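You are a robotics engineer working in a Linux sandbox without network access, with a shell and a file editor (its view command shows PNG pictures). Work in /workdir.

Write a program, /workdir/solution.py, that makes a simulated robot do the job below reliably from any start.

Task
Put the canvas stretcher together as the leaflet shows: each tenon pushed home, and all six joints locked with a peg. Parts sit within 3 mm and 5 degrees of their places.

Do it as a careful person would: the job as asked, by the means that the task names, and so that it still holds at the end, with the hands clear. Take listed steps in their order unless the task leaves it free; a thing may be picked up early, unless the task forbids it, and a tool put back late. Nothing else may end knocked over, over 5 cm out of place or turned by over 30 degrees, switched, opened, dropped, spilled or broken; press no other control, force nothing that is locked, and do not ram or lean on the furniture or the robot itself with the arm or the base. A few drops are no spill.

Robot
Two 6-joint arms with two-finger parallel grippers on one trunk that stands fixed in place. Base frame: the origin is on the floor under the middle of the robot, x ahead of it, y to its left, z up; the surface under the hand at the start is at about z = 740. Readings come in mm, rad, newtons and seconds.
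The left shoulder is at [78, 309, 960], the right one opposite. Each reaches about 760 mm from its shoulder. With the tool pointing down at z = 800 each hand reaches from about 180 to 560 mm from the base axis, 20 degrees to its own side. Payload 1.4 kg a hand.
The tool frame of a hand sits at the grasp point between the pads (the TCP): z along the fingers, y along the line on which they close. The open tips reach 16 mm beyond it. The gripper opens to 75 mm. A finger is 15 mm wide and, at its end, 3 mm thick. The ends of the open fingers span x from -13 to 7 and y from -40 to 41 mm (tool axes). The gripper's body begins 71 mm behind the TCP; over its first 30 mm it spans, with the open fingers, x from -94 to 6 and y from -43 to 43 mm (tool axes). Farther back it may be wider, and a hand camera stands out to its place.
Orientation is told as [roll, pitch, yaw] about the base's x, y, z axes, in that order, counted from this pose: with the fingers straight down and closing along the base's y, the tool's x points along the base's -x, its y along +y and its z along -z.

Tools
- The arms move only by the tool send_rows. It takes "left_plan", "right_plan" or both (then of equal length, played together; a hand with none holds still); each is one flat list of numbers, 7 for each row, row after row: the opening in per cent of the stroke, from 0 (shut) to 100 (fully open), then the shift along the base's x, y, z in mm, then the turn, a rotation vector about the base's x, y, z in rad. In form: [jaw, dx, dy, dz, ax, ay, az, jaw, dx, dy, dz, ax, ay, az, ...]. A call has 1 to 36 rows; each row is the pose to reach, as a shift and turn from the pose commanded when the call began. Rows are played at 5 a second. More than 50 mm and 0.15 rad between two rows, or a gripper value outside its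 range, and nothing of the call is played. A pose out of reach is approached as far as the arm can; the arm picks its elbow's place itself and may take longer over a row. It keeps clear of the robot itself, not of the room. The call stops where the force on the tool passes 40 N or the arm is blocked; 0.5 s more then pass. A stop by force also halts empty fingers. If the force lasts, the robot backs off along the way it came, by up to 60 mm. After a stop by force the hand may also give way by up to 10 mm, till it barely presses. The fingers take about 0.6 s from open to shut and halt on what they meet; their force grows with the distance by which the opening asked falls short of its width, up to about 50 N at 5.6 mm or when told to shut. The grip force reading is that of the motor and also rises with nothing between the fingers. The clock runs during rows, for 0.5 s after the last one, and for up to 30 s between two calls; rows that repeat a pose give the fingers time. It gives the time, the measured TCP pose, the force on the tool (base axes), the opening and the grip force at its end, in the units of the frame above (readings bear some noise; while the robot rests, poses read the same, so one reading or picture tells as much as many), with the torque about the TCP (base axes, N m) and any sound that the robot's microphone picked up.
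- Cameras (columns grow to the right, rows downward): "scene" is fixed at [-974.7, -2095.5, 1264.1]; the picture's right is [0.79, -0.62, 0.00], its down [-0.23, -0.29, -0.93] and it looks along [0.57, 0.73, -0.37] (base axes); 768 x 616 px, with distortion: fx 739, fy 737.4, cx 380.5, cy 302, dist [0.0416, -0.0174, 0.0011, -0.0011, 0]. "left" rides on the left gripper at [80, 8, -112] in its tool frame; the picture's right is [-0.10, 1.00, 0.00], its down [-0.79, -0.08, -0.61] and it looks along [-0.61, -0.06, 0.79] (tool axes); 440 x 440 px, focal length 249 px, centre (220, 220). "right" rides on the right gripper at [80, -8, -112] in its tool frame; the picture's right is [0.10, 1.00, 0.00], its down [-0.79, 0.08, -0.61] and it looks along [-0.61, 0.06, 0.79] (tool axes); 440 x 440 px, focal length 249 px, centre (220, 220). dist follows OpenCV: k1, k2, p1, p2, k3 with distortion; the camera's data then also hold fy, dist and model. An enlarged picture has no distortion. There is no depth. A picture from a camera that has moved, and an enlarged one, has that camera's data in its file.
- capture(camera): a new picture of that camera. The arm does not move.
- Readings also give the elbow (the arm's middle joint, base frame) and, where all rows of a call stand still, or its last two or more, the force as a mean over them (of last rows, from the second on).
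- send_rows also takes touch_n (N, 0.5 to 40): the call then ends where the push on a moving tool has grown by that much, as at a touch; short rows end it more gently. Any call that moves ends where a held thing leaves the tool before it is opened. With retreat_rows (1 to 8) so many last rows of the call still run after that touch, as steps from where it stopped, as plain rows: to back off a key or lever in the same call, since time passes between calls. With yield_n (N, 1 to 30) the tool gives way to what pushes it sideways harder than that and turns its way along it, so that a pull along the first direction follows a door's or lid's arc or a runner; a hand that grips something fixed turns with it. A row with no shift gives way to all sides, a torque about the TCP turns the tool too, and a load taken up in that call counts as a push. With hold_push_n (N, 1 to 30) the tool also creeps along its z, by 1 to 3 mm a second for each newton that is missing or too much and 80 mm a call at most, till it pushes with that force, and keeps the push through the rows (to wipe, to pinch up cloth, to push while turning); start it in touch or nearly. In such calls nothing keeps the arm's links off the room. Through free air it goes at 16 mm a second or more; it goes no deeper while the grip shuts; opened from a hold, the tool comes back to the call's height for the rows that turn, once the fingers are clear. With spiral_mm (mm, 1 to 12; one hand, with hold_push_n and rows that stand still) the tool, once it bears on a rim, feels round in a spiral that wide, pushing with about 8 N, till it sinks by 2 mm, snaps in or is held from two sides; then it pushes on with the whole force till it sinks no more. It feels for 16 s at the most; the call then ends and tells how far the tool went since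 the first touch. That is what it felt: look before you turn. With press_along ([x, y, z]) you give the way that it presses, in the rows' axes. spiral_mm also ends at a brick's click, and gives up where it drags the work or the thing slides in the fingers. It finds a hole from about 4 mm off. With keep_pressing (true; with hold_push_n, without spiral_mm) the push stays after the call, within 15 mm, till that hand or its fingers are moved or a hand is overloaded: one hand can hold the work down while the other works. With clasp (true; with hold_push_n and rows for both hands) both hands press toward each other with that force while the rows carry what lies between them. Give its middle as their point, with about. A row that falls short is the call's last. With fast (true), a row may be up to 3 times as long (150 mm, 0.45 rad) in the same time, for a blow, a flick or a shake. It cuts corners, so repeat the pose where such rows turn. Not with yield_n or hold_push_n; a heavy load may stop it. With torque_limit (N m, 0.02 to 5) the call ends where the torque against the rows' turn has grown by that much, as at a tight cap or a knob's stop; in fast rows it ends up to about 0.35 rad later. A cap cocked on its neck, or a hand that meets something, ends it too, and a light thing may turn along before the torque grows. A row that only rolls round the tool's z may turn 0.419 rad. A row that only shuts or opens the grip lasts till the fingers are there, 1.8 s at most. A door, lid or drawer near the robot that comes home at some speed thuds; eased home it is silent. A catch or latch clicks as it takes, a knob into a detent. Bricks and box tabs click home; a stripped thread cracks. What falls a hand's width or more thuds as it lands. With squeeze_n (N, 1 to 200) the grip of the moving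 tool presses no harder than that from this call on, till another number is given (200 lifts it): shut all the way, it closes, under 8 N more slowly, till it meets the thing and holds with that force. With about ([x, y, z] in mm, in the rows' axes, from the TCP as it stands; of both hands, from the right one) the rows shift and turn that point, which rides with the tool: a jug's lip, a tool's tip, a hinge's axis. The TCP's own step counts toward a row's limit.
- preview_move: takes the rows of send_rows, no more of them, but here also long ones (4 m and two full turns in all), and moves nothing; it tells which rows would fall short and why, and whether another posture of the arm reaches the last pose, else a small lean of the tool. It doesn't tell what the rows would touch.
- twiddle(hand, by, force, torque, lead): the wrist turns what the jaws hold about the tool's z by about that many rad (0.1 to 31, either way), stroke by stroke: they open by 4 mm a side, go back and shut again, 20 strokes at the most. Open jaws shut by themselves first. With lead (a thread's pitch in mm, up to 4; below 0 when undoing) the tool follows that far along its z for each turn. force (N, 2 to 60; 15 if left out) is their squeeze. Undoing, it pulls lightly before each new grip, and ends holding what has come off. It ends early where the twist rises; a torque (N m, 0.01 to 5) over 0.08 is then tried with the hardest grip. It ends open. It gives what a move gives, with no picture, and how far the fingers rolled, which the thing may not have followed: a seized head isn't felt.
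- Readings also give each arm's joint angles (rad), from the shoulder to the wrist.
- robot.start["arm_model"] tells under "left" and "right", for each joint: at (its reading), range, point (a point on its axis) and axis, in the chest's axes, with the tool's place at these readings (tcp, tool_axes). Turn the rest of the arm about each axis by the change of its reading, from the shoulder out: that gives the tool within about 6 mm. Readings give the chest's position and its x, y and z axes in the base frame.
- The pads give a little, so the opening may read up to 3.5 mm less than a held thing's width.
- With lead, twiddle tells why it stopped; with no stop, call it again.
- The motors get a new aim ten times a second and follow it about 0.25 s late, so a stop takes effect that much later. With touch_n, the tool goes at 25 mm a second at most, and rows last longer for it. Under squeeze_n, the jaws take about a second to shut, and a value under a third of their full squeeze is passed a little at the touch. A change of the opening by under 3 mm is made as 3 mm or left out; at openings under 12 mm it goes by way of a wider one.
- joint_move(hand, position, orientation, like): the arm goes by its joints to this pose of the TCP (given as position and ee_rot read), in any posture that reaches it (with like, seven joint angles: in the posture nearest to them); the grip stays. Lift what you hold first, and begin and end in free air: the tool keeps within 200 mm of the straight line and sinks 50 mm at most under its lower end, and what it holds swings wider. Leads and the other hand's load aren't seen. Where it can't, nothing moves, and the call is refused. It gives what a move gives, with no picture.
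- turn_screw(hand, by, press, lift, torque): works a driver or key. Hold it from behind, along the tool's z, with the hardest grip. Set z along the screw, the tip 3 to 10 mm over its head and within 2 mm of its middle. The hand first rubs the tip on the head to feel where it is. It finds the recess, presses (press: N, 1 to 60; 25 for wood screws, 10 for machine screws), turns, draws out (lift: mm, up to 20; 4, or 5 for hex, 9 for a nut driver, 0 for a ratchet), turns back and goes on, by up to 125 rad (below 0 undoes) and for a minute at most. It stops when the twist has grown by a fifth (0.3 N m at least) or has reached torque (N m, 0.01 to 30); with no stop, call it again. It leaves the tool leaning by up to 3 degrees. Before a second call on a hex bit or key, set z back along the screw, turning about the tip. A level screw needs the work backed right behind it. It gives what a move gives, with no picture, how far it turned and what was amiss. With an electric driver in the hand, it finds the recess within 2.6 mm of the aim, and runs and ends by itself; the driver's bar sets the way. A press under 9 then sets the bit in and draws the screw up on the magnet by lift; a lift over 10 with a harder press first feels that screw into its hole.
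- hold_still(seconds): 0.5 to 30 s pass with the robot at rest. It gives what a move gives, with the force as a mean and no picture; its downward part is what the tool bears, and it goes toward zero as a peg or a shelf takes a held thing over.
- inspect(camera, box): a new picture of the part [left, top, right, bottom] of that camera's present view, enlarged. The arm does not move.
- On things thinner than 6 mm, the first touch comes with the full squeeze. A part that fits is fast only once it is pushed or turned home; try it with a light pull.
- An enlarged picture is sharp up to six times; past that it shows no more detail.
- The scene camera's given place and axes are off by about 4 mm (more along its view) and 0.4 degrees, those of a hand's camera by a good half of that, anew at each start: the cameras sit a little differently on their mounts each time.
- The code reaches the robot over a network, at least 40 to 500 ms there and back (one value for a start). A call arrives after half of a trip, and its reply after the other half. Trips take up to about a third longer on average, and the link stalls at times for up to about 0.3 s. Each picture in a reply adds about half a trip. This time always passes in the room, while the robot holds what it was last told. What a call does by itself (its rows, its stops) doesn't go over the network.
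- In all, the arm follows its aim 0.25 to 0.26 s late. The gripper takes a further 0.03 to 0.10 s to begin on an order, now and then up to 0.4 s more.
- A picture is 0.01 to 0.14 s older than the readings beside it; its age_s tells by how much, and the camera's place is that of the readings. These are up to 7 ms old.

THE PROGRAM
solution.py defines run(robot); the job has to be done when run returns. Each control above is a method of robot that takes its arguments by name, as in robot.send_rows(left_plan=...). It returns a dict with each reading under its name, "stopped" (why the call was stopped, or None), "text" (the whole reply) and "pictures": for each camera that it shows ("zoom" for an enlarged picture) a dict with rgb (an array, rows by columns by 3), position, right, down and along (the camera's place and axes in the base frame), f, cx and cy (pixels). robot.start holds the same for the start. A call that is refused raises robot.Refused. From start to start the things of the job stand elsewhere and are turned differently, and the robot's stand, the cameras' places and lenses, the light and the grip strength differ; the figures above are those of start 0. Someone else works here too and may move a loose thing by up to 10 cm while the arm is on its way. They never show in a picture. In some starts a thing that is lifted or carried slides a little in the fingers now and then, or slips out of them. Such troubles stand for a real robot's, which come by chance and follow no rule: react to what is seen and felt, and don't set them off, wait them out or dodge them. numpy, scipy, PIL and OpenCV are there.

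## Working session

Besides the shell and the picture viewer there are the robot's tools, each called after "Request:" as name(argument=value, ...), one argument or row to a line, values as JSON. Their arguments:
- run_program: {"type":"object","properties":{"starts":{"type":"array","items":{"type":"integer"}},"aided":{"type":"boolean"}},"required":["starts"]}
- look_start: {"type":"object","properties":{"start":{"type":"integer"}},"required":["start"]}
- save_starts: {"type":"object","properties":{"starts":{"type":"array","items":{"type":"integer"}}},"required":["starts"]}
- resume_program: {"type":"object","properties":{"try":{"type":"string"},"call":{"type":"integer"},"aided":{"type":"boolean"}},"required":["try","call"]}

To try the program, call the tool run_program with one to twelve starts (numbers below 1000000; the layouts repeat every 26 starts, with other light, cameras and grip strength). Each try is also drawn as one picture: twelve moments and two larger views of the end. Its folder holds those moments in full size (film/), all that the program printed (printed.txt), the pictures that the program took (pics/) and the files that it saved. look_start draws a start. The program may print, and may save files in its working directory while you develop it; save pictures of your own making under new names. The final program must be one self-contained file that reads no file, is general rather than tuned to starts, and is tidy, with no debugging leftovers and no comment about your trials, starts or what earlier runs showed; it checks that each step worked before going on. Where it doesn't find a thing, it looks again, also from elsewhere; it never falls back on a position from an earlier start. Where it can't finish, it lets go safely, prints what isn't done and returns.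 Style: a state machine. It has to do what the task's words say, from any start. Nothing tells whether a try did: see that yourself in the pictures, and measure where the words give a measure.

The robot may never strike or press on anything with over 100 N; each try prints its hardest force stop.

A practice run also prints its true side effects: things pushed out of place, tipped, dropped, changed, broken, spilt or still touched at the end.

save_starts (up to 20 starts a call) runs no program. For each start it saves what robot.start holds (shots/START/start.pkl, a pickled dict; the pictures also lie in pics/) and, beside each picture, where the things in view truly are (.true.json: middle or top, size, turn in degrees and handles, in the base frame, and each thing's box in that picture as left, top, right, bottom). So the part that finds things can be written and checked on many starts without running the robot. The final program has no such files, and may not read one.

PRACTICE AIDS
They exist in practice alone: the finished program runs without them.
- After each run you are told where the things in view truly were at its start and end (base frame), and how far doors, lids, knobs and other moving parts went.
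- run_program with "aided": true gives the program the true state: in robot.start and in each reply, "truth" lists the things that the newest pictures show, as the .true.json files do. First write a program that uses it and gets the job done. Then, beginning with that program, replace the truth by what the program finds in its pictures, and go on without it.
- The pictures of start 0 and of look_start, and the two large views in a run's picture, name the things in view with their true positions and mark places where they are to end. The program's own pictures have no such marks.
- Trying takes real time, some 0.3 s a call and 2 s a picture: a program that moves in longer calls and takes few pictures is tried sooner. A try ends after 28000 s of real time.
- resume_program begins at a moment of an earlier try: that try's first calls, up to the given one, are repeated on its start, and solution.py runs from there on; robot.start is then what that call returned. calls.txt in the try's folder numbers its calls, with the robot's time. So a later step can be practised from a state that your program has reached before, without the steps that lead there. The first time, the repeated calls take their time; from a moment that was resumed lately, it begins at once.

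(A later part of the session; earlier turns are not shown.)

```bash
cd /workdir; cat dev/p3_world.py dev/p4_arm.py
```

```text
# ---------------------------------------------------------------- what is believed about the parts and the arms

class Part:
    """A thing on the bench; T is its pose in the base frame, or in the tool frame of the hand that holds it."""

    def __init__(self, kind, block):
        self.kind, self.shape, self.block = kind, SHAPES[kind], block
        self.T, self.holder, self.lost = np.eye(4), None, True

    @property
    def pose(self):
        return self.T if self.holder is None else self.holder.pose @ self.T

    @property
    def place(self):
        return self.pose[:3, 3]

    def hole(self, index):
        return apply(self.pose, self.shape.holes[index])


def spread(shift, angle, height=0.0, lean=0.0):
    """Variances of a step: mm sideways, degrees about the vertical, mm in height, degrees about the level axes."""
    return np.diag(np.r_[shift, shift, height, np.radians([lean, lean, angle])] ** 2)


class World:
    """One Kalman filter over the parts' poses and the arms' errors, fed by the edges in pictures."""

    def __init__(self):
        self.parts, self.arms = [], []
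        self.cov = np.zeros((0, 0))
        self.edges = self.good = None           # of the last picture, and which of them are where they should be

    def new_block(self, cov):
        n = len(self.cov)
        self.cov = np.pad(self.cov, (0, len(cov)))
        self.cov[n:, n:] = cov
        return slice(n, n + len(cov))

    def add(self, kind):
        self.parts.append(Part(kind, self.new_block(np.zeros((6, 6)))))
        return self.parts[-1]

    def motion(self, thing):
        """Maps a change of the state to the step of a part or an arm, at its origin and in base axes."""
        G = np.zeros((6, len(self.cov)))
        if not isinstance(thing, Part):
            G[:, thing.block] = np.hstack([thing.jacobian, np.eye(6)])
        elif thing.holder is None:
            G[:, thing.block] = np.eye(6)
        else:
            G = lever(thing.place - thing.holder.place) @ self.motion(thing.holder)
            G[:, thing.block] = both_axes(thing.holder.pose[:3, :3])
        return G

    def remap(self, block, rows):
        F = np.eye(len(self.cov))
        F[block] = rows
        self.cov = F @ self.cov @ F.T

    def loosen(self, parts, cov, about=None):
        """The parts may have moved together by a step with this covariance (base axes)."""
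        about = parts[0].place if about is None else about
        G = np.zeros((len(self.cov), 6))
        for part in parts:
            axes = np.eye(3) if part.holder is None else part.holder.pose[:3, :3].T
            G[part.block] = both_axes(axes) @ lever(part.place - about)
        self.cov = self.cov + G @ cov @ G.T

    def set_holder(self, part, arm):
        T, G = part.pose, self.motion(part)
        if arm is not None:
            G = both_axes(arm.pose[:3, :3].T) @ (G - lever(part.place - arm.place) @ self.motion(arm))
            T = inverse(arm.pose) @ T
        self.remap(part.block, G)
        part.T, part.holder = T, arm

    def lay_flat(self, part):
        self.set_holder(part, None)
        part.T = flat(*part.place[:2], part.shape.height, yaw_of(part.T))
        self.remap(part.block, np.diag([1.0, 1, 0, 0, 0, 1]) @ self.motion(part))

    def put(self, parts, T, cov):
        """Starts afresh with parts that lie together, the first of them at T."""
        change = T @ inverse(parts[0].pose)
        for part in parts:
            part.T, part.holder, part.lost = change @ part.pose, None, False
            self.remap(part.block, 0)
            self.lay_flat(part)
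        self.loosen(parts, cov)

    def pin(self, peg, part, hole):
        """The peg stands in a hole of the part, and is as well known as that."""
        peg.T, peg.holder, peg.lost = flat(*part.hole(hole)), None, False
        self.remap(peg.block, lever(peg.place - part.place) @ self.motion(part))

    def against(self, a, b):
        """Maps a change of the state to the step of a against b, at the origin of a."""
        return self.motion(a) - lever(a.place - b.place) @ self.motion(b)

    def snapshot(self):
        return ([(part.T, part.holder, part.lost) for part in self.parts], [arm.error for arm in self.arms],
                self.cov, self.edges, self.good)

    def restore(self, snapshot, change=None):
        parts, errors, self.cov, self.edges, self.good = snapshot
        change = np.zeros(len(self.cov)) if change is None else change
        for part, (T, holder, lost) in zip(self.parts, parts):
            part.T, part.holder, part.lost = nudged(T, change[part.block]), holder, lost
        for arm, error in zip(self.arms, errors):
            arm.set_error(error + change[arm.block])

    def items(self, arm):
        """The parts in the camera's frame; lost ones are put out of its sight."""
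        into_camera = inverse(arm.camera)
        return [(part.shape, flat(z=-1e4) if part.lost else into_camera @ part.pose) for part in self.parts]

    def equations(self, arm, picture, edges):
        """For each part in view: which edges are its own, how far they miss, how that depends on its step, depth."""
        camera = arm.camera
        for index in np.unique(edges.owner):
            part, own = self.parts[index], edges.owner == index
            points, normal = apply(part.pose, edges.points[own]), edges.normal[own]
            seen = apply(inverse(camera), points)
            miss = ((edges.pixels[own] - picture.project(seen)) * normal).sum(1)
            pull = np.c_[normal, -(normal * seen[:, :2]).sum(1) / seen[:, 2]] * picture.f / seen[:, 2:] @ camera[:3, :3].T
            yield part, own, miss, np.c_[pull, np.cross(points - part.place, pull)], seen[:, 2]

    def fit(self, arm, picture, ignored=(), guess=0.0):
        """Fits the state to a picture, from as far off as the edges may be down to the finest."""
        used = [part not in ignored for part in self.parts]
        prior, n, finest = self.snapshot(), len(self.cov), 2.5 * picture.zoom ** 0.7
        reach, change, cov = 3 * finest, np.zeros(n) + guess, self.cov
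        self.restore(prior, change)
        for part, _, _, J, _ in self.equations(arm, picture, Edges(picture, self.items(arm), finest, used)):
            G = J @ self.against(part, arm)
            reach = max(reach, min(3 * np.sqrt(np.percentile((G @ self.cov * G).sum(1), 80)), 36 * picture.zoom ** 0.5))
        for reach in np.geomspace(reach, finest, int(np.log(reach / finest) / 0.55) + 2):
            edges = Edges(picture, self.items(arm), reach, used)
            trust = edges.weight * edges.found * (edges.sort != PLAIN if reach > 8 else 1)
            for _ in range(3):
                H, b = np.zeros((n, n)), np.zeros(n)
                for part, own, miss, J, depth in self.equations(arm, picture, edges):
                    noise = np.maximum(0.3 * reach, 0.6 * picture.f / depth).clip(1.0)
                    weight = trust[own] / noise ** 2 / (1 + (miss / (0.7 * noise)) ** 2)
                    G = self.against(part, arm)
                    H += G.T @ (J.T @ (J * weight[:, None])) @ G
                    b += G.T @ (J.T @ (weight * miss))
                cov = np.linalg.solve(np.eye(n) + self.cov @ H, self.cov)
                change = cov @ (b + H @ change)
                self.restore(prior, change)
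        self.cov = (cov + cov.T) / 2
        tolerance = 0.9 + 0.7 * picture.zoom
        self.edges = Edges(picture, self.items(arm), 2 * tolerance, [True] * len(self.parts))
        self.good = self.edges.found & (np.abs(self.edges.miss) < tolerance)

    def sight(self, parts, chosen=True):
        """How much of the parts' edges the last picture should show, and which share of that it does."""
        weight = self.edges.weight * np.isin(self.edges.owner, [self.parts.index(part) for part in parts]) * chosen
        return weight.sum(), weight[self.good].sum() / max(weight.sum(), 1e-6)

    def contradicted(self, parts):
        """Whether the last picture shows that the parts are not where they are believed."""
        (shown, share), (ends, share_of_ends) = self.sight(parts), self.sight(parts, self.edges.across)
        return (shown > 12 and share < 0.55) or (ends > 10 and share_of_ends < 0.4)

    def confirmed(self, parts):
        (shown, share), (ends, share_of_ends) = self.sight(parts), self.sight(parts, self.edges.across)
        return shown > 25 and share > 0.8 and ends > 5 and share_of_ends > 0.7

    def overlaps(self, parts):
        """Whether the middle of one of the parts lies inside some other known part."""
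        return any(other.shape.holds(apply(inverse(other.pose), part.place), 0)
                   for other in self.parts if other not in parts and not other.lost for part in parts)

    def find(self, arm, picture, parts, yaws):
        """Searches a picture for parts that lie together, and takes the place whose edges show best."""
        first, before, best = parts[0], self.snapshot(), None
        view = TopView(picture, arm.camera, first.shape.height, self.items(arm))
        square = np.array([(-1, -1, 0), (1, -1, 0), (1, 1, 0), (-1, 1, 0)])
        footprint = np.array([apply(inverse(first.pose) @ part.pose, middle + half * square)
                              for part in parts for _, middle, half in part.shape.blocks])
        is_board = first.kind == "board"
        places = view.best_places(view.grey() if is_board else view.wood(), footprint, yaws, 3)
        if first.kind == "long bar":            # its holes lie nearer to the side with the mortises
            places += [T @ flat(yaw=180) for T in places]
        for T in places:
            if first.lost:
                self.put(parts, T, spread(25, 4) if is_board else spread(8, 3))
                self.fit(arm, picture)
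            else:
                G, step = self.against(first, arm), step_between(first.pose, shifted(T, UP * first.shape.height))
                guess = self.cov @ G.T @ np.linalg.solve(G @ self.cov @ G.T + PLAY, step)
                self.fit(arm, picture, [part for part in self.parts if part not in parts], guess)
            shown, share = self.sight(parts)
            merit = shown * (share - 0.6)
            sure = shown > 40 and share > 0.6 if is_board else self.confirmed(parts) and not self.overlaps(parts)
            if sure and (best is None or merit > best[0]):
                best = merit, self.snapshot()
            self.restore(before)
        if best is not None:
            self.restore(best[1])
        return best is not None


# ---------------------------------------------------------------- arms

FULL_GAP = 75.0
SAFE_Z = BAR_TOP + 68                                       # a hand this high clears all parts, also with a peg in it
PLAY = spread(1.3, 0.3, 1.3, 0.3)                           # of the tool's pose, beyond what joint offsets account for
WANDER = np.radians(0.07) ** 2 / 100                        # of the joint offsets, for each mm of way
SWING = np.array([1, -1, 1, -1, 1, 1]) * 0.022              # overcomes the joints' friction
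STIFFNESS = np.array([80, 80, 80, 10, 10, 10]) * 1000.0     # N mm a rad


class Arm:
    def __init__(self, robot, world, side):
        self.robot, self.world, self.side = robot, world, side
        self.chain, self.mount, self.sign = Chain(robot.start, side), MOUNTS[side], 1 if side == "left" else -1
        self.error, self.jaw = np.zeros(12), FULL_GAP
        self.take_readings(robot.start)
        self.aim, self.sag = self.read, np.zeros(6)         # the pose last commanded; what a load takes off it
        offsets = np.linalg.inv(np.eye(6) / np.radians(2.2) ** 2 + self.jacobian[:3].T @ self.jacobian[:3] / 8.0 ** 2)
        self.block = world.new_block(block_diag(offsets, PLAY))
        world.arms.append(self)

    @property
    def place(self):
        return self.pose[:3, 3]

    @property
    def camera(self):
        return self.pose @ self.mount

    @property
    def held(self):
        return [part for part in self.world.parts if part.holder is self]

    @property
    def other(self):
        return next(arm for arm in self.world.arms if arm is not self)

    def pinches(self, part):
        return -3.5 < self.gap - part.shape.width < 1.5

    def take_readings(self, reply):
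        angles = Rotation.from_euler("xyz", reply[self.side + "_ee_rot"]).as_matrix()
        self.read = pose(angles @ TOOL_DOWN, reply[self.side + "_position"])
        self.q = self.chain.solve(self.read)
        self.gap, self.force = reply[self.side + "_finger_gap"], np.array(reply[self.side + "_ft_force"])
        self.set_error(self.error)

    def set_error(self, error):
        """The true tool pose is the one read, bent by the joint offsets and moved by the play."""
        bent, self.jacobian = self.chain.forward(self.q + error[:6])
        self.error, self.pose = error, nudged(bent, error[6:])

    def update(self, reply, ordered):
        before = self.read
        self.take_readings(reply)
        self.unsettle(distance(before, self.read, 150) + (8 if ordered else 0))

    def unsettle(self, way):
        """The farther the arm has gone, the less is known of its errors."""
        kept, play = np.exp(-way / 300), slice(self.block.start + 6, self.block.stop)
        self.world.remap(play, kept * np.eye(len(self.world.cov))[play])
        self.world.cov[self.block, self.block] += block_diag(np.eye(6) * WANDER * way, (1 - kept ** 2) * PLAY)
        self.set_error(np.r_[self.error[:6], kept * self.error[6:]])

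    def reading_for(self, T):
        """The pose that will be read when the tool truly is at T."""
        return self.chain.bent(nudged(T, -self.error[6:]), -self.error[:6])

    def strain(self, T):
        """Grows as a pose brings the joints near their limits; endless when it is out of reach."""
        room = self.chain.room(self.chain.solve(T) - self.error[:6])
        return 0.1 / min(room, 0.6) if room > 0.06 else np.inf

    def reaches(self, poses):
        """Whether the arm can go through these poses, one after the other."""
        angles = np.array([self.chain.solve(T) for T in poses]) - self.error[:6]
        return min(map(self.chain.room, angles)) > 0.04 and (np.abs(np.diff(angles, axis=0)) < 1.5).all()

    def give(self, force, point):
        """How far the soft joints give when the tool exerts this force at a point."""
        return self.jacobian.T @ np.r_[force, np.cross(point - self.place, force)] / STIFFNESS

    def shivering(self, poses, sizes):
        return [self.chain.bent(T, SWING * size * (-1) ** i) for i, (T, size) in enumerate(zip(poses, sizes))]

    def aim_for(self, T):
        return nudged(self.reading_for(T), self.sag)

    def move(self, *goals, jaw=None, pace=30.0):
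        """Goes in straight lines through true poses."""
        self.jaw = self.jaw if jaw is None else jaw
        play({self: self.rows_to(goals, pace) + [self.aim_for(goals[-1])]})

    def rows_to(self, goals, pace):
        poses = [self.aim]
        for T in goals:
            poses += line(poses[-1], self.aim_for(T), pace)
        return poses[1:]

    def settle(self, T, pace=30.0, trust=1.0):
        """Ends a move with a shake that dies down, which frees the joints from friction, and learns what is left over."""
        poses = self.rows_to([T], pace)
        play({self: poses + self.shivering(poses[-1:] * 14, np.linspace(1, 0, 14))})
        left_over = trust * step_between(nudged(self.read, self.sag), self.aim)
        if self.held:
            self.sag = self.sag + left_over
        else:
            self.aim = nudged(self.aim, -left_over)

    def creep(self, poses):
        """Follows true poses with a slight shiver, so that the tool keeps to them and yields to a guiding slope."""
        aims = [self.aim_for(T) for T in poses]
        play({self: self.shivering(aims, [0.55] * len(aims)) + aims[-1:]})

    def travel(self, T, **options):
        """Goes up, across with all joints moving evenly, and down to T."""
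        start, end = (shifted(P, UP * max(0, SAFE_Z - P[2, 3])) for P in (self.pose, T))
        a, b = self.chain.solve(start), self.chain.solve(end)
        shares = np.linspace(0, 1, int(max(np.abs(b - a).max() / 0.075, distance(start, end, 0) / 25)) + 2)
        across = [self.chain.forward(a + (b - a) * share)[0] for share in shares[1:-1]]
        lowest = min(start[2, 3], end[2, 3])
        self.move(start, *(shifted(P, UP * max(0, lowest - P[2, 3])) for P in across), end, T, **{"pace": 40, **options})

    def set_jaw(self, jaw):
        self.jaw = jaw
        play({self: [self.aim] * 4})

    def picture(self, centre=None, zoom=1.0):
        """A picture of the whole view, or enlarged round a point."""
        plain = self.robot.start["pictures"][self.side]
        if centre is None:
            data = self.robot.capture(camera=self.side)["pictures"][self.side]
        else:
            size, (x, y, z) = len(plain["rgb"]), apply(inverse(self.camera), centre)
            half = int(size / 2 / zoom)
            u, v = (int(np.clip(size / 2 + plain["f"] * c / max(z, 1), half, size - half)) for c in (x, y))
            data = self.robot.inspect(camera=self.side, box=[u - half, v - half, u + half, v + half])["pictures"]["zoom"]
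        other = self.other
        camera = np.vstack([apply(other.mount, CAMERA_BOX), (0, 0, -150)])
        hidden = [apply(inverse(self.mount), hull) for hull in finger_hulls(self.gap)]
        hidden += [apply(inverse(self.camera) @ other.pose, hull) for hull in finger_hulls(other.gap) + [HAND_BODY, camera]]
        return Picture(data, plain["f"], hidden)


def play(plans):
    """Plays lists of commanded poses, of one arm or of both together."""
    first, total = next(iter(plans)), max(map(len, plans.values()))
    for start in range(0, total, 36):
        count = min(36, total - start)
        pieces = {arm: (poses[start:] + poses[-1:] * count)[:count] for arm, poses in plans.items()}
        reply = first.robot.send_rows(**{
            arm.side + "_plan": [float(v) for T in poses for v in (100 * arm.jaw / FULL_GAP, *step_between(arm.aim, T))]
            for arm, poses in pieces.items()})
        for arm in first.world.arms:
            arm.update(reply, arm in plans)
        for arm, poses in pieces.items():
            arm.aim = arm.read if reply["stopped"] else poses[-1]
        if reply["stopped"]:
            raise Setback(reply["stopped"])
```

```bash
cd /workdir; cat dev/p5_plan.py dev/p7_job.py
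```

```text
# ---------------------------------------------------------------- joints, room and routes

LIFT = 50.0                         # at this height a bar clears the others and their pegs
STAND_OFF = TENON + 12              # the gap at which a part waits before its mortises
TILTS = (10, 16, 22, 28, 34, 40)
PAD = np.array([-1.0, 0.0, 13.0])   # where the fingers pinch a peg

Grip = namedtuple("Grip", "arm hold cost")      # hold is the tool's pose in the frame of the gripped part
Leg = namedtuple("Leg", "grip goal final")


def seat(T, index, gap=0.0):
    """The pose of a member in a mortise of a long bar that lies at T."""
    return T @ flat(MORTISES[index], HOME + gap, 0, 90)


def backing(arm, T, index, back=0.0, up=0.0):
    """The pose at which the shut fingers touch a long bar from behind, in line with a mortise."""
    return T @ hand_pose((MORTISES[index], -34.9 - back, 8 + up), 90 - 90 * arm.sign, 18, 50 * arm.sign)


def upright(grip, place):
    """How awkward it is to hold a peg at a place, and the pose for it: being round, it may face any way."""
    return min(((grip.arm.strain(flat(*place, yaw) @ grip.hold) + abs(yaw) / 200, flat(*place, yaw))
                for yaw in range(-70, 71, 10)), key=lambda option: option[0])


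def hand_points(gap):
    """Points on the fingers and on the camera's lower rim."""
    return np.vstack([np.linspace(a, b, 8) for hull in finger_hulls(gap) for a, b in combinations(hull[:5], 2)]
                     + [np.linspace((97, -30, -99), (97, 30, -99), 6)])


def footprint(body):
    """Points round a body at half height, in the frame of its first part."""
    return np.vstack([apply(inverse(body[0].pose) @ part.pose, part.shape.points[::5]) for part in body]) * [1, 1, 0]


class Kit:
    """The parts, how they are joined, and where there is room for them."""

    def __init__(self, world):
        self.world, self.board = world, world.add("board")
        self.longs = [world.add("long bar") for _ in range(2)]
        self.members = [world.add(kind) for kind in ("short bar", "short bar", "brace")]
        self.pegs = [world.add("peg") for _ in range(6)]

    @staticmethod
    def gap(member, bar, index):
        """How far a member is from home in a mortise; endless unless it is lined up."""
        T = inverse(bar.pose) @ member.pose
        lined_up = abs(T[0, 3] - MORTISES[index]) < 12 and abs(T[0, 0]) < 0.1 and T[1, 3] > HOME - 8
        return T[1, 3] - HOME if lined_up else np.inf

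    def member_in(self, bar, index):
        return next((member for member in self.members if self.gap(member, bar, index) < TENON - 4), None)

    def peg_in(self, part, index):
        for peg in self.pegs:
            x, y, z = peg.place - part.hole(index)
            if np.hypot(x, y) < 4 and -4 < z < SHANK - 3:
                return peg
        return None

    def locked(self, bar, index):
        peg = self.peg_in(bar, index)
        return None not in (peg, self.member_in(bar, index)) and peg.place[2] - bar.hole(index)[2] < 1.5

    def body(self, part):
        """The part and all that is joined to it."""
        links = [(bar, self.member_in(bar, i)) for bar in self.longs for i in range(3)]
        links += [(base, self.peg_in(base, i)) for base in self.longs + [self.board] for i in range(len(base.shape.holes))]
        body = [part]
        for known in body:
            body += [b for link in links for a, b in (link, link[::-1]) if a is known and b and b not in body]
        return body

    def bodies(self):
        bodies = []
        for part in self.world.parts:
            if not any(part in body for body in bodies):
                bodies.append(self.body(part))
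        return bodies

    def in_the_way(self, points, ignored, margin):
        """The parts that come within a margin of these points, sideways."""
        return [part for part in self.world.parts if part not in ignored and not part.lost
                and part.shape.holds(apply(inverse(part.pose), points), np.array([margin, margin, 0])).any()]

    def over_board(self, points, overhang):
        """Whether the points keep over the board, but for an overhang at the edge next to the robot."""
        x, y, _ = apply(inverse(self.board.pose), points).T
        return x.min() > -BOARD_HALF[0] - overhang and x.max() < BOARD_HALF[0] and np.abs(y).max() < BOARD_HALF[1]

    def work_place(self):
        """For a long bar: along the board's near edge, midway between the arms, the mortises facing away."""
        middle = apply(inverse(self.board.pose), (self.board.place[0] - BOARD_HALF[0], 0, 0))[1]
        return self.board.pose @ flat(34 - BOARD_HALF[0], middle, 9, -90)

    def grips(self, body, offsets=None):
        """Ways to hold a body by its first part, by default round its centre of mass."""
        weights = [part.shape.blocks[0].half.prod() for part in body]
        balance = apply(inverse(body[0].pose), np.average([part.place for part in body], 0, weights))[0]
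        offsets = balance + np.array([-50, -30, -15, 0, 15, 30, 50]) if offsets is None else offsets
        return [Grip(arm, hand_pose((offset, 0, 10.5), flip, tilt), abs(offset - balance) / 60 + abs(tilt - 20) / 40)
                for arm, offset, flip, tilt in product(self.world.arms, offsets, (0, 180), TILTS)
                if abs(offset) < body[0].shape.blocks[0].half[0] - 20]

    def costs(self, body, grips, T):
        """How awkward each grip is with the body at T; endless if out of reach or if the fingers have no room."""
        costs = np.array([grip.cost + grip.arm.strain(T @ grip.hold) for grip in grips])
        points, into_body = hand_points(body[0].shape.opening), body[0].pose
        others = [part for part in self.world.parts if part not in body[1:]]
        for i in np.flatnonzero(costs < np.inf):
            if (self.in_the_way(apply(T @ grips[i].hold, points), body, 3)
                    or self.in_the_way(apply(into_body @ grips[i].hold, points), others, 3)):
                costs[i] = np.inf
        return costs

    def way(self, body, grip, a, b):
        """Tool poses that carry a body from over a to over b within reach and over the board, or None."""
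        points, held = footprint(body), inverse(grip.hold)
        a, b = (shifted(T @ grip.hold, UP * LIFT) for T in (a, b))
        inward = pose(a[:3, :3], (a[:3, 3] + b[:3, 3]) / 2 - [50, 0, 0])
        for corners in ([], [pose(b[:3, :3], a[:3, 3])], [pose(a[:3, :3], b[:3, 3])], [inward, pose(b[:3, :3], inward[:3, 3])]):
            poses = [T for start, end in zip([a] + corners, corners + [b]) for T in line(start, end)]
            if grip.arm.reaches(poses) and all(self.over_board(apply(T @ held, points), 100) for T in poses[len(poses) // 4:]):
                return corners + [b]
        return None

    def best_leg(self, body, grips, costs, a, b):
        for i in np.argsort(costs)[:6]:
            if costs[i] < np.inf and self.way(body, grips[i], a, b) is not None:
                return costs[i], grips[i]
        return np.inf, None

    def free_places(self, body):
        """Poses round the middle of the board at which a body has room, the nearest to both arms first."""
        points = footprint(body)
        places = [self.board.pose @ flat(x, y, 9, yaw)
                  for x, y, yaw in product(range(-80, 41, 40), range(-280, 281, 40), range(0, 360, 30))]
        for T in sorted(places, key=lambda T: np.linalg.norm(T[:2, 3] - (480, 0))):
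            if self.over_board(apply(T, points), 50) and not self.in_the_way(apply(T, points), body, 12):
                yield T

    def aside(self, body, taken):
        """A leg that brings a body to a free place well away from some points."""
        here, grips, points, taken = body[0].pose, self.grips(body), footprint(body), cKDTree(taken[:, :2])
        at_start = self.costs(body, grips, here)
        for T in self.free_places(body):
            if taken.query(apply(T, points)[:, :2])[0].min() > 30:
                cost, grip = self.best_leg(body, grips, at_start + self.costs(body, grips, T), here, T)
                if cost < 2.5:
                    return Leg(grip, T, False)
        raise Setback(f"no room to put the {body[0].kind} aside")

    def route(self, body, goals, last_grips=None):
        """The first leg of the easiest way to bring a body to one of the goals, by way of stop-overs if need be."""
        here, grips = body[0].pose, self.grips(body)
        last_grips = grips if last_grips is None else last_grips
        at_goals = [(goal, self.costs(body, last_grips, goal)) for goal in goals]

        def last_leg(T):
            at_start = self.costs(body, last_grips, T)
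            return min(((*self.best_leg(body, last_grips, at_start + costs, T, goal), goal) for goal, costs in at_goals),
                       key=lambda leg: leg[0])

        cost, grip, goal = last_leg(here)
        legs = [(cost, Leg(grip, goal, True))]
        if cost > 3.5:
            at_start = self.costs(body, grips, here)
            for T in self.free_places(body):
                second = last_leg(T)[0]
                if second < np.inf:
                    first, grip = self.best_leg(body, grips, at_start + self.costs(body, grips, T), here, T)
                    legs += [(1 + max(first, second) + min(first, second) / 4, Leg(grip, T, False))] if grip else []
                if len(legs) > 12:
                    break
        cost, leg = min(legs, key=lambda item: item[0])
        if cost == np.inf:
            raise Setback(f"no way to move the {body[0].kind}")
        return leg

    def peg_grip(self, peg, target):
        """The easiest grip that serves both at a peg and at a target place."""
        grips = [Grip(arm, hand_pose((0, 0, 8.5), 0, tilt) @ flat(*-PAD), tilt / 30) for arm, tilt in product(self.world.arms, TILTS)]
        costs = [grip.cost + upright(grip, peg.place)[0] + upright(grip, target)[0] for grip in grips]
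        if min(costs) == np.inf:
            raise Setback("no arm reaches both a peg and its hole")
        return grips[np.argmin(costs)]


# ---------------------------------------------------------------- the job

VIEWS = [(430, 330, 920, 0, 0), (450, 170, 915, -10, 5), (440, 10, 900, -25, 12),      # x, y, z, yaw, tilt of the left hand
         (500, 260, 910, 15, 10), (510, 90, 900, -15, 20), (400, 420, 940, -20, 8)]
HOME_WITHIN = 1.3
MAX_SETBACKS = 4


class Job:
    """The state machine: each state does one thing and returns the next state."""

    def __init__(self, robot):
        self.hands = Hands(robot)
        self.world, self.kit = self.hands.world, self.hands.kit
        self.first = self.second = None         # the long bars, in the order of the leaflet
        self.setbacks = 0

    def run(self):
        state = self.survey
        for _ in range(90):
            try:
                state = state()
            except Setback as setback:
                print("Setback:", setback)
                self.setbacks += 1
                state = self.recover if self.setbacks < MAX_SETBACKS else None
            if state is None:
                break

    def search(self, arm, picture):
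        """Looks for all that is lost in a picture."""
        world, kit = self.world, self.kit
        if kit.board.lost:
            if not world.find(arm, picture, [kit.board], BOARD_YAWS):
                return
            for index, peg in enumerate(kit.pegs):
                world.pin(peg, kit.board, index)
        missed = []
        for part in kit.longs + kit.members:
            pegs = [peg for peg in kit.body(part) if part in kit.longs and peg in [kit.peg_in(part, i) for i in range(3)]]
            if part.lost and (part.kind, len(pegs)) not in missed:
                if not world.find(arm, picture, [part] + pegs, range(0, 180, 6)):
                    missed.append((part.kind, len(pegs)))

    def survey(self):
        for views in (VIEWS[:3], VIEWS[3:]):
            for arm in self.hands.arms:
                self.hands.park(arm.other)
                for x, y, z, yaw, tilt in views:
                    arm.travel(hand_pose((x, y * arm.sign, z), yaw * arm.sign, tilt), jaw=FULL_GAP)
                    self.search(arm, self.hands.look(arm))
            if not any(part.lost for part in self.world.parts):
                return self.choose
        raise Setback("not found: " + ", ".join(part.kind for part in self.world.parts if part.lost))

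    def choose(self):
        """Picks the first step of the leaflet that is not done."""
        kit = self.kit
        if any(part.lost for part in self.world.parts):
            return self.survey
        self.first, self.second = sorted(kit.longs, key=lambda bar: (
            -sum(kit.locked(bar, i) + (kit.member_in(bar, i) is not None) for i in range(3)), distance(bar.pose, kit.work_place())))
        for bar in (self.first, self.second):
            empty = [index for index in (0, 2, 1) if kit.member_in(bar, index) is None]
            unlocked = [index for index in (2, 1, 0) if not kit.locked(bar, index)]
            if not unlocked:
                continue
            if len(empty) == 3:
                frame, waiting = kit.members[2], seat(kit.work_place(), 1, STAND_OFF)
                if bar is self.second:
                    waiting = waiting @ flat(yaw=0 if apply(inverse(frame.pose), self.first.place)[0] > 0 else 180)
                    if distance(frame.pose, waiting) > 25 and distance(bar.pose, kit.work_place()) > 25:
                        return partial(self.lay, frame, waiting)
                if distance(bar.pose, kit.work_place()) > (15 if bar is self.first else 25):
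                    return partial(self.lay, bar, kit.work_place())
            if empty:
                return partial(self.fit, bar, empty[0] if bar is self.first else 1)
            index = unlocked[0]
            if kit.peg_in(bar, index) is None and kit.gap(kit.member_in(bar, index), bar, index) > HOME_WITHIN:
                return partial(self.fit, bar, index)
            return partial(self.lock, bar, index)
        return self.finish

    def move(self, body, leg):
        self.hands.carry(body, leg)
        self.hands.set_down(leg.grip.arm, body[0], leg.goal)
        return self.choose

    def clearing(self, body, goal, ignored=()):
        """The state that clears away what lies where a body is to go, if anything does."""
        taken = apply(goal, footprint(body))
        for part in self.kit.in_the_way(taken, body + list(ignored) + self.kit.body(self.kit.board), 7):
            blocker = self.kit.body(part)
            return partial(self.move, blocker, self.kit.aside(blocker, taken))
        return None

    def lay(self, part, goal):
        body = self.kit.body(part)
        return self.clearing(body, goal) or partial(self.move, body, self.kit.route(body, [goal]))

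    def fit(self, bar, index):
        """Brings a member, or the frame by its brace, before a mortise and pushes it home."""
        kit, hands = self.kit, self.hands
        engaged = kit.member_in(bar, index)
        if engaged or bar is self.second or index == 1:
            member = engaged or kit.members[2]
        else:
            member = min((short for short in kit.members[:2] if bar not in kit.body(short)),
                         key=lambda short: distance(short.pose, bar.pose, 0))
        body = [member] if bar is self.first else [member] + [part for part in kit.body(self.first)
                                                              if part not in (member, bar) and not any(part is kit.peg_in(bar, i) for i in range(3))]
        grips = [grip for grip in kit.grips(body, (-10, 0, 10))
                 if grip.arm.other.strain(backing(grip.arm.other, bar.pose, index)) < np.inf]
        goals = [member.pose] if engaged else [seat(bar.pose, index, STAND_OFF) @ flat(yaw=yaw) for yaw in (0, 180)]
        if len(body) > 1:
            goals = [max(goals, key=lambda T: np.linalg.norm(apply(T @ inverse(member.pose), self.first.place) - bar.place))]
        clearing = not engaged and self.clearing(body, goals[0], kit.body(bar))
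        if clearing:
            return clearing
        leg = kit.route(body, goals, grips)
        if not leg.final:
            return partial(self.move, body, leg)
        if distance(member.pose, leg.goal) > 25:
            hands.carry(body, leg)
        else:
            hands.take(leg.grip, body)
        hands.join(leg.grip.arm, member, bar, index)
        return self.choose

    def lock(self, bar, index):
        kit = self.kit
        peg = kit.peg_in(bar, index) or min(kit.body(kit.board)[1:], key=lambda peg: peg.place[0])
        arm = self.hands.pull_peg(peg, bar.hole(index))
        self.hands.insert_peg(arm, peg, bar, index, self.hands.bring_peg(arm, peg, bar.hole(index)))
        return self.choose

    def recover(self):
        """Frees both hands, the empty one first, and looks round from where they are."""
        for arm in sorted(self.hands.arms, key=lambda arm: len(arm.held)):
            self.hands.free(arm)
        for arm in self.hands.arms:
            self.search(arm, self.hands.look(arm))
        return self.choose

    def finish(self):
        for arm in self.hands.arms:
            self.hands.park(arm)
        return None


def run(robot):
    Job(robot).run()
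```

```bash
cd /workdir; cat dev/p6_skills.py; cat dev/hooks.py dev/dbg.py; cat dev/resume.sh
```

```text
# ---------------------------------------------------------------- what the hands and their cameras can do

DRIFT = spread(0.15, 0.06)                                          # of a part, from one picture to the next
SLIP = np.diag(np.r_[1.5, 0.15, 1.0, np.radians([0.3, 1.0, 0.3])] ** 2)     # of a thing in the fingers, in tool axes
BOARD_YAWS = range(-15, 16, 3)

Push = namedtuple("Push", "goal point direction")


class Hands:
    def __init__(self, robot):
        self.world = World()
        self.arms = [Arm(robot, self.world, side) for side in ("right", "left")]
        self.kit = Kit(self.world)
        self.taken_at = None                    # the tool's pose at the last grip

    # -------- looking

    def doubted(self):
        return [part for part in self.world.parts if self.world.contradicted([part])]

    def look(self, arm, needed=(), centre=None, zoom=1.0):
        """Brings the beliefs up to date with a new picture; the needed parts have to be where they were believed."""
        world, picture = self.world, arm.picture(centre, zoom)
        for part in world.parts:
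            world.loosen([part], DRIFT)
        before = world.snapshot()
        world.fit(arm, picture)
        if self.doubted():
            world.restore(before)
            self.sort_out(arm, picture)
        for part in needed:
            if part.lost:
                raise Setback(f"the {part.kind} is not where it was")
        return picture

    def sort_out(self, arm, picture):
        """Takes the bearings from the board alone; parts that then are not found close by count as lost."""
        world, board = self.world, self.kit.board
        before = world.snapshot()
        world.fit(arm, picture, [part for part in world.parts if part is not board])
        if world.contradicted([board]):
            world.restore(before)
            if picture.zoom > 1.1 or not world.find(arm, picture, [board], BOARD_YAWS):
                world.fit(arm, picture, world.parts)
        for part in self.doubted():
            if part.holder is not None:
                self.slipped(part.holder, 3)
            elif part is not board:
                world.loosen([part] if part.kind == "peg" else self.kit.body(part), spread(4, 1.5))
                world.loosen([part], spread(1.5, 0.5))
        before = world.snapshot()
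        world.fit(arm, picture, [board])
        lost = [part for part in self.doubted() if part is not board]
        if lost:
            world.restore(before)
            for part in [joined for part in lost for joined in ([part] if part.kind == "peg" else self.kit.body(part))]:
                part.lost = True
            world.fit(arm, picture, [board])

    def slipped(self, arm, size=1.0):
        axes = both_axes(arm.pose[:3, :3])
        self.world.loosen(arm.held, size ** 2 * axes @ SLIP @ axes.T, apply(arm.pose, PAD))

    def servo(self, arm, goal, watch, tolerance=np.inf, tries=4):
        """Moves and watches in turn till the tool is at goal(), which follows the beliefs. Tells whether it got there."""
        for attempt in range(tries):
            arm.settle(goal(), trust=0.5 if attempt else 0.9)
            watch()
            miss = step_between(arm.pose, goal())
            if np.linalg.norm(miss[:3] * [1, 1, 0.6]) + 60 * np.linalg.norm(miss[3:]) < tolerance:
                return True
        return False

    def measure_seam(self, arm, bar, index):
        """Looks closely at a joint and takes the member's gap from the width of the dark line at its shoulder."""
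        member = self.kit.member_in(bar, index)
        picture = self.look(arm, [bar, member], bar.hole(index) + 14 * bar.pose[:3, 1], 3)
        ys, xs = np.arange(17, 28, 0.1), MORTISES[index] + np.linspace(-9, 9, 40)
        grid = np.stack(np.broadcast_arrays(xs[:, None], ys[None], 9.0), -1)
        pixels = picture.project(apply(inverse(arm.camera) @ bar.pose, grid))
        if picture.shows(pixels).all():
            brightness = picture.sample(pixels)[..., 2].mean(0)
            slope = brightness[4:] - brightness[:-4]
            fall = slope[:45].argmin()
            rise = fall + slope[fall:].argmax()
            gap = max(0.0, (rise - fall) * 0.1 - 0.5)
            print("      seam", ys[fall + 2].round(1), gap, slope[[fall, rise]], "believed %.1f" % self.kit.gap(member, bar, index))
            if min(-slope[fall], slope[rise]) > 0.02:
                member.T = shifted(member.T, (gap - self.kit.gap(member, bar, index)) * bar.pose[:3, 1])

    # -------- taking and leaving

    def park(self, arm):
        rest = hand_pose((330, 380 * arm.sign, 900), 0, 10)
        if distance(arm.pose, rest) > 60:
            arm.travel(rest)

    def take(self, grip, body):
        arm, part = grip.arm, body[0]
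        watch = partial(self.look, arm, [part])

        def tool(height):
            return shifted(part.pose @ grip.hold, UP * height)

        self.park(arm.other)
        arm.travel(tool(60), jaw=part.shape.opening)
        watch()
        self.servo(arm, lambda: tool(26), watch, 5)
        if not self.servo(arm, lambda: tool(0.5), watch, 2.5):
            raise Setback(f"the hand does not get to the {part.kind}")
        arm.set_jaw(0)
        self.taken_at = arm.pose
        if not arm.pinches(part):
            raise Setback(f"the {part.kind} is not between the fingers")
        self.world.loosen(body, spread(0.5, 0) if part.kind == "peg" else spread(1.5, 1.5, 0.5, 0.7), arm.place)
        for piece in body:
            self.world.set_holder(piece, arm)
        self.look(arm, [part])

    def check_hold(self, arm, part):
        if not arm.pinches(part):
            raise Setback(f"the {part.kind} has slipped out")
        self.slipped(arm)
        self.look(arm, [part])

    def let_go(self, arm, opening):
        body, arm.sag = arm.held, np.zeros(6)
        arm.move(arm.pose)
        arm.set_jaw(opening)
        for part in body:
            self.world.lay_flat(part)
        if body:
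            self.world.loosen(body, spread(1.5, 0.7), arm.place)

    def withdraw(self, arm, height=55):
        arm.move(shifted(arm.pose, UP * height))

    def carry(self, body, leg):
        """Takes a body and holds it over the end of the leg."""
        arm, part = leg.grip.arm, body[0]
        way = self.kit.way(body, leg.grip, part.pose, leg.goal)
        self.take(leg.grip, body)
        arm.settle(shifted(arm.pose, UP * LIFT))
        self.check_hold(arm, part)
        arm.move(*way, pace=20)
        self.check_hold(arm, part)

    def set_down(self, arm, part, goal):
        def tool(height):
            return shifted(goal, UP * height) @ inverse(part.T)

        self.servo(arm, lambda: tool(14), partial(self.look, arm, [part]), 5, tries=2)
        arm.creep([tool(height) for height in np.linspace(12, -2, 8)])
        self.let_go(arm, part.shape.opening)
        self.withdraw(arm)
        self.look(arm)

    def free(self, arm):
        """Leaves what the hand holds where it is safe, and takes the hand up."""
        body, kit = arm.held, self.kit
        if body and arm.gap < 6:
            for part in body:
                self.world.lay_flat(part)
                part.lost = True
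        elif [part.kind for part in body] == ["peg"]:
            if len(kit.body(body[0])) == 1:
                index = next(i for i in range(6) if kit.peg_in(kit.board, i) is None)
                self.insert_peg(arm, body[0], kit.board, index, self.bring_peg(arm, body[0], kit.board.hole(index)))
        elif body and body[0].place[2] > BAR_Z + 8:
            arm.move(shifted(arm.pose, UP * (self.taken_at[2, 3] + LIFT - arm.place[2])), shifted(self.taken_at, UP * LIFT), pace=20)
            arm.move(self.taken_at, pace=6)
        if arm.held or arm.jaw == 0 and arm.gap > 3:
            self.let_go(arm, min(arm.gap + 18, FULL_GAP))
        if arm.place[2] < SAFE_Z - 10:
            self.withdraw(arm, SAFE_Z - arm.place[2])

    # -------- joining

    def press(self, pushes, forces):
        """Presses with each of the forces in turn, keeping the tools on their lines, and yields after each."""
        goals = {arm: arm.reading_for(push.goal) for arm, push in pushes.items()}
        bias = {arm: np.linalg.solve(arm.jacobian, arm.sag) for arm in pushes}
        for force in forces:
            plans = {}
            for arm, (_, point, direction) in pushes.items():
                miss = step_between(arm.read, goals[arm])
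                if arm.held:
                    miss[:3] -= direction * (miss[:3] @ direction)
                bias[arm] += 0.4 * np.linalg.solve(arm.jacobian, miss)
                aim = arm.chain.bent(goals[arm], arm.give(force * direction, apply(arm.pose, point)) + bias[arm])
                plans[arm] = [nudged(arm.aim, step_between(arm.aim, aim) * min(1, i / 5)) for i in range(1, 9)]
                arm.unsettle(100)
            play(plans)
            yield force

    def ease_off(self, arms):
        play({arm: [nudged(arm.aim, step_between(arm.aim, arm.read) * min(1, i / 10)) for i in range(1, 12)] for arm in arms})

    def join(self, arm, member, bar, index):
        """Slides a held member into a mortise and pushes it home, the other hand backing the long bar."""
        backer, world, kit = arm.other, self.world, self.kit
        flip = flat(yaw=0 if member.pose[:3, 0] @ bar.pose[:3, 1] > 0 else 180)
        beside = [part for part in kit.body(bar) if part.holder is None]

        def tool(gap, height=0.0, aside=0.0):
            return seat(bar.pose, index, gap) @ flat(0, aside, height) @ flip @ inverse(member.T)

        def behind(back, up=0):
            return backing(backer, bar.pose, index, back, up)

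        def watch(pushed=0.2):
            world.loosen(beside, spread(2.5 * pushed, 1.2 * pushed), bar.place)
            for part in beside:
                world.loosen([part], spread(0.7 * pushed, 0.2 * pushed))
            self.slipped(arm, 0.3)
            for eye in (backer, arm):
                self.look(eye, [bar, member])
            return kit.gap(member, bar, index)

        if kit.member_in(bar, index) is None:
            self.servo(arm, lambda: tool(STAND_OFF, 16), partial(self.look, arm, [bar, member]))
        backer.travel(behind(20, 60), jaw=0)
        self.look(backer, [bar])
        for back, up in ((20, 22), (12, 1)):
            self.servo(backer, lambda: behind(back, up), partial(self.look, backer, [bar]), 4, tries=2)
        backer.creep([behind(back) for back in np.linspace(10, 0, 8)])
        watch(1)
        for wiggle in (0, 1.5, 3, 3, 4.5, 4.5):
            if kit.gap(member, bar, index) < TENON - 5:
                break
            self.servo(arm, lambda: tool(TENON + 7, 2), watch, 1.6, tries=3)
            gaps = np.linspace(TENON + 5, TENON - 11, 30 if wiggle else 12)
            arm.creep([tool(gap, 0, wiggle * np.sin((TENON - gap) * 1.1) * (gap < TENON)) for gap in gaps])
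            watch(1)
        if kit.gap(member, bar, index) > TENON - 5:
            raise Setback(f"the {member.kind} does not go into its mortise")
        arm.creep([tool(gap) for gap in np.linspace(kit.gap(member, bar, index), 1, 12)])
        watch(1)
        toward = bar.pose[:3, 1]
        pushes = {arm: Push(tool(0), (-3, 0, 6), -toward), backer: Push(behind(0), (-1, 0, 15), toward)}
        for force in self.press(pushes, (2, 4, 6, 8)):
            if watch(1) < 0.5 and force > 3:
                break
        self.ease_off(pushes)
        backer.move(behind(8), behind(20, 60))
        self.let_go(arm, member.shape.opening)
        self.park(backer)
        arm.move(shifted(arm.pose, UP * 50 - toward * 45))
        self.look(arm, [bar, member])
        self.measure_seam(arm, bar, index)

    def pull_peg(self, peg, target):
        """Takes a peg out of its hole, in a grip that also serves at the target. Returns the arm."""
        grip = self.kit.peg_grip(peg, target)
        arm, peg.T = grip.arm, upright(grip, peg.place)[1]
        self.take(grip, [peg])
        arm.move(shifted(arm.pose, UP * 24), pace=4)
        arm.settle(shifted(arm.pose, UP * 20))
        self.check_hold(arm, peg)
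        return arm

    def bring_peg(self, arm, peg, target):
        """Holds a peg over a place and returns the yaw that suits the arm there."""
        yaw = yaw_of(upright(Grip(arm, inverse(peg.T), 0), target)[1])
        arm.travel(flat(*target + UP * 50, yaw) @ inverse(peg.T), pace=25)
        self.check_hold(arm, peg)
        return yaw

    def insert_peg(self, arm, peg, part, index, yaw):
        def tool(height):
            return flat(*part.hole(index) + UP * height, yaw) @ inverse(peg.T)

        def watch():
            self.slipped(arm, 0.1)
            self.look(arm, [part, peg], part.hole(index) + UP * 8, 2.5)
            return peg.place[2] - part.hole(index)[2]

        self.servo(arm, lambda: tool(SHANK + 16), partial(self.look, arm, [part, peg]))
        self.servo(arm, lambda: tool(SHANK + 6), watch, 1.2, tries=4)
        arm.creep([tool(height) for height in np.linspace(SHANK + 5, 4, 14)])
        watch()
        for _ in self.press({arm: Push(tool(0), PAD, -UP)}, (4, 8, 12, 17, 22)):
            if watch() < 0.5:
                break
        self.ease_off([arm])
        height = peg.place[2] - part.hole(index)[2]
        self.let_go(arm, peg.shape.opening)
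        self.world.loosen([part] if part is self.kit.board else self.kit.body(part), spread(0.7, 0.3), peg.place)
        self.world.pin(peg, part, index)
        peg.T = shifted(peg.T, UP * max(0, height))
        self.world.loosen([peg], spread(0.3, 0, 2))
        self.withdraw(arm, 35)
        self.look(arm, [part, peg])
        self.look(arm, [part, peg], peg.place, 3.5)



import pickle as _pk, traceback as _tb, inspect as _ins
_C=[0]; _T=[0.0]; _PICS=True
class _Rob:
    def __init__(s,r): s._r=r; s.start=r.start; s.Refused=r.Refused
    def __getattr__(s,n):
        if n.startswith('_'): raise AttributeError(n)
        f=getattr(s._r,n)
        def g(**k):
            _C[0]+=1; r=f(**k); _T[0]=r.get('time',_T[0])
            if r.get('stopped'): print('   STOP',r['stopped'])
            elif 'short' in r['text']: print('   TEXT',r['text'][:200].replace('\n',' '))
            return r
        return g
class _P(_pk.Pickler):
    def persistent_id(s,o):
        if isinstance(o,_Rob): return 'robot'
        if isinstance(o,Shape): return 'shape:'+[k for k in SHAPES if SHAPES[k] is o][0]
        if isinstance(o,type) and globals().get(o.__name__) is o and o.__module__==Part.__module__: return 'class:'+o.__name__
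def _load(data,robot):
    import io
    class U(_pk.Unpickler):
        def persistent_load(s,i): return robot if i=='robot' else SHAPES[i[6:]] if i.startswith('shape:') else globals()[i[6:]]
    return U(io.BytesIO(data)).load()
_STATE=None
def _caller():
    return '<'.join(f.function for f in _ins.stack(0)[2:6] if f.function not in ('w','<lambda>','run','_sv','_tk','servo','_l'))
_look=Hands.look
def _l(s,arm,needed=(),centre=None,zoom=1.0):
    pics=[]; op=arm.picture
    arm.picture=lambda *a: pics.append(op(*a)) or pics[-1]
    try: return _look(s,arm,needed,centre,zoom)
    finally:
        del arm.picture
        if pics:
            tag=arm.side[0].upper()+' '+_caller()
            n=list(needed); ALWAYS[:]=n; _N[0]+=1
            if _PICS: cv2.imwrite('o%03d.jpg'%_N[0],cv2.putText(draw(pics[0],s.world),tag,(5,40),0,0.8,(0,255,0),2)[...,::-1],[1,85])
            print(' ',_N[0],tag,sights(s.world),*(['rel',show(inverse(n[0].pose)@n[1].pose),'F',arm.force] if len(n)==2 else []))
Hands.look=_l
_sort=Hands.sort_out
def _so(s,arm,pic):
    _sort(s,arm,pic); print('   SORTED OUT, lost:',[pname(s.world,p) for p in s.world.parts if p.lost])
Hands.sort_out=_so
_servo=Hands.servo
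def _sv(s,arm,goal,*a,**k):
    r=_servo(s,arm,goal,*a,**k); m=step_between(arm.pose,goal()); (r or print('        servo failed',m[:3],np.degrees(m[3:]),'sag',arm.sag[:3])); return r
Hands.servo=_sv
def _wrap(name):
    f=getattr(Job,name)
    def w(s,*a):
        d=[]
        for x in a:
            if isinstance(x,Part): d.append(pname(s.world,x)+show(x.pose))
            elif isinstance(x,Leg): d.append('%s hold %s -> %s'%(x.grip.arm.side,show(x.grip.hold),show(x.goal)))
            elif isinstance(x,list): d.append(pname(s.world,x[0])+'+%d'%(len(x)-1)+show(x[0].pose))
            elif isinstance(x,np.ndarray): d.append(show(x))
            else: d.append(str(x))
        if name=='choose':
            with open('state%04d.pkl'%_C[0],'wb') as _f: _P(_f).dump((s,_N[0],_C[0],s.world.arms[0].robot.start['pictures']['left']['f'],s.world.arms[0].robot.start['pictures']['right']['f']))
            for b in s.kit.longs:
                g=[s.kit.member_in(b,i) for i in range(3)]
                if any(g): d.append(pname(s.world,b)+show(b.pose)+' gaps '+' '.join('%.1f'%s.kit.gap(m,b,i) if m else '-' for i,m in enumerate(g))+' pegs '+' '.join('%.1f'%(s.kit.peg_in(b,i).place[2]-b.hole(i)[2]) if s.kit.peg_in(b,i) else '-' for i in range(3)))
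        print('== call %d t %.0f %s'%(_C[0],_T[0],name),*d)
        return f(s,*((a) if name!='choose' else ()))
    setattr(Job,name,w)
for _n in ('survey','choose','move','lay','fit','lock','finish','recover'):
    if hasattr(Job,_n): _wrap(_n)
_take=Hands.take
def _tk(s,grip,body):
    print('     take',pname(s.world,body[0]),grip.arm.side,show(grip.hold)); _take(s,grip,body); print('     gap',grip.arm.gap,'in hand',show(inverse(body[0].T)))
Hands.take=_tk
def run(robot):
    try:
        rb=_Rob(robot)
        if _STATE is None: return Job(rb).run()
        import base64,zlib
        job,_N[0],_C[0],fl,fr=_load(zlib.decompress(base64.b64decode(_STATE)),rb)
        rb.start=dict(pictures={'left':dict(f=fl,rgb=np.zeros((440,440,3))),'right':dict(f=fr,rgb=np.zeros((440,440,3)))})
        fresh=Job.survey; first=[1]
        def sv(s): return s.choose if first and first.pop() else fresh(s)
        Job.survey=sv
        if '_tweak' in globals(): _tweak(job)
        job.run()
    except Exception: print(_tb.format_exc())

np.set_printoptions(precision=2, suppress=True, linewidth=170)
_N=[0]; ALWAYS=[]
def draw(pic,world,sc=2):
    ed=world.edges
    im=cv2.resize(pic.rgb,None,fx=sc,fy=sc,interpolation=cv2.INTER_CUBIC).copy()
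    col=[(0,255,0),(0,0,255),(255,255,0),(0,255,255),(255,0,255)]
    for uv,t,ok,m,n in zip(ed.pixels,ed.sort,world.good,ed.miss,ed.normal):
        p=((uv-m*n+.5)*sc-.5).round().astype(int); c=col[t] if ok else (255,0,0)
        cv2.circle(im,tuple(map(int,p)),1,c,-1)
    return np.ascontiguousarray(im[::-1,::-1])
def pname(world,p):
    return {'board':'bd','long bar':'L','short bar':'s','brace':'br','peg':'p'}[p.kind]+str(world.parts.index(p))
def sights(world):
    out=[]
    for p in world.parts:
        a,b=world.sight([p]); c,d=world.sight([p],world.edges.across)
        if a>8 and (b<0.8 or (c>5 and d<0.6) or p in ALWAYS): out.append('%s:%d/%.2f(%d/%.1f)'%(pname(world,p),a,b,c,d))
    return ' '.join(out)
def dump(pic,world,tag='',folder='.'):
    im=draw(pic,world); _N[0]+=1
    cv2.putText(im,tag,(5,40),0,0.8,(0,255,0),2)
    cv2.imwrite(folder+'/o%03d.jpg'%_N[0],im[...,::-1],[1,85])
    print('  pic',_N[0],tag,sights(world))
def show(T):
    return '[%.1f %.1f %.1f | %.1f %.1f %.1f]'%(*T[:3,3],*Rotation.from_matrix(T[:3,:3]).as_euler('xyz',degrees=True))
#!/bin/bash
# usage: resume.sh RUN CALL [extra files]
cd /workdir; r=$1; c=$2; shift 2
python3 -c "
import base64,zlib
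print('_STATE=%r'%base64.b64encode(zlib.compress(open('runs/$r/state%04d.pkl'%$c,'rb').read())))" > /tmp/state.py
dev/build.sh dev/dbg.py dev/hooks.py /tmp/state.py "$@"
```

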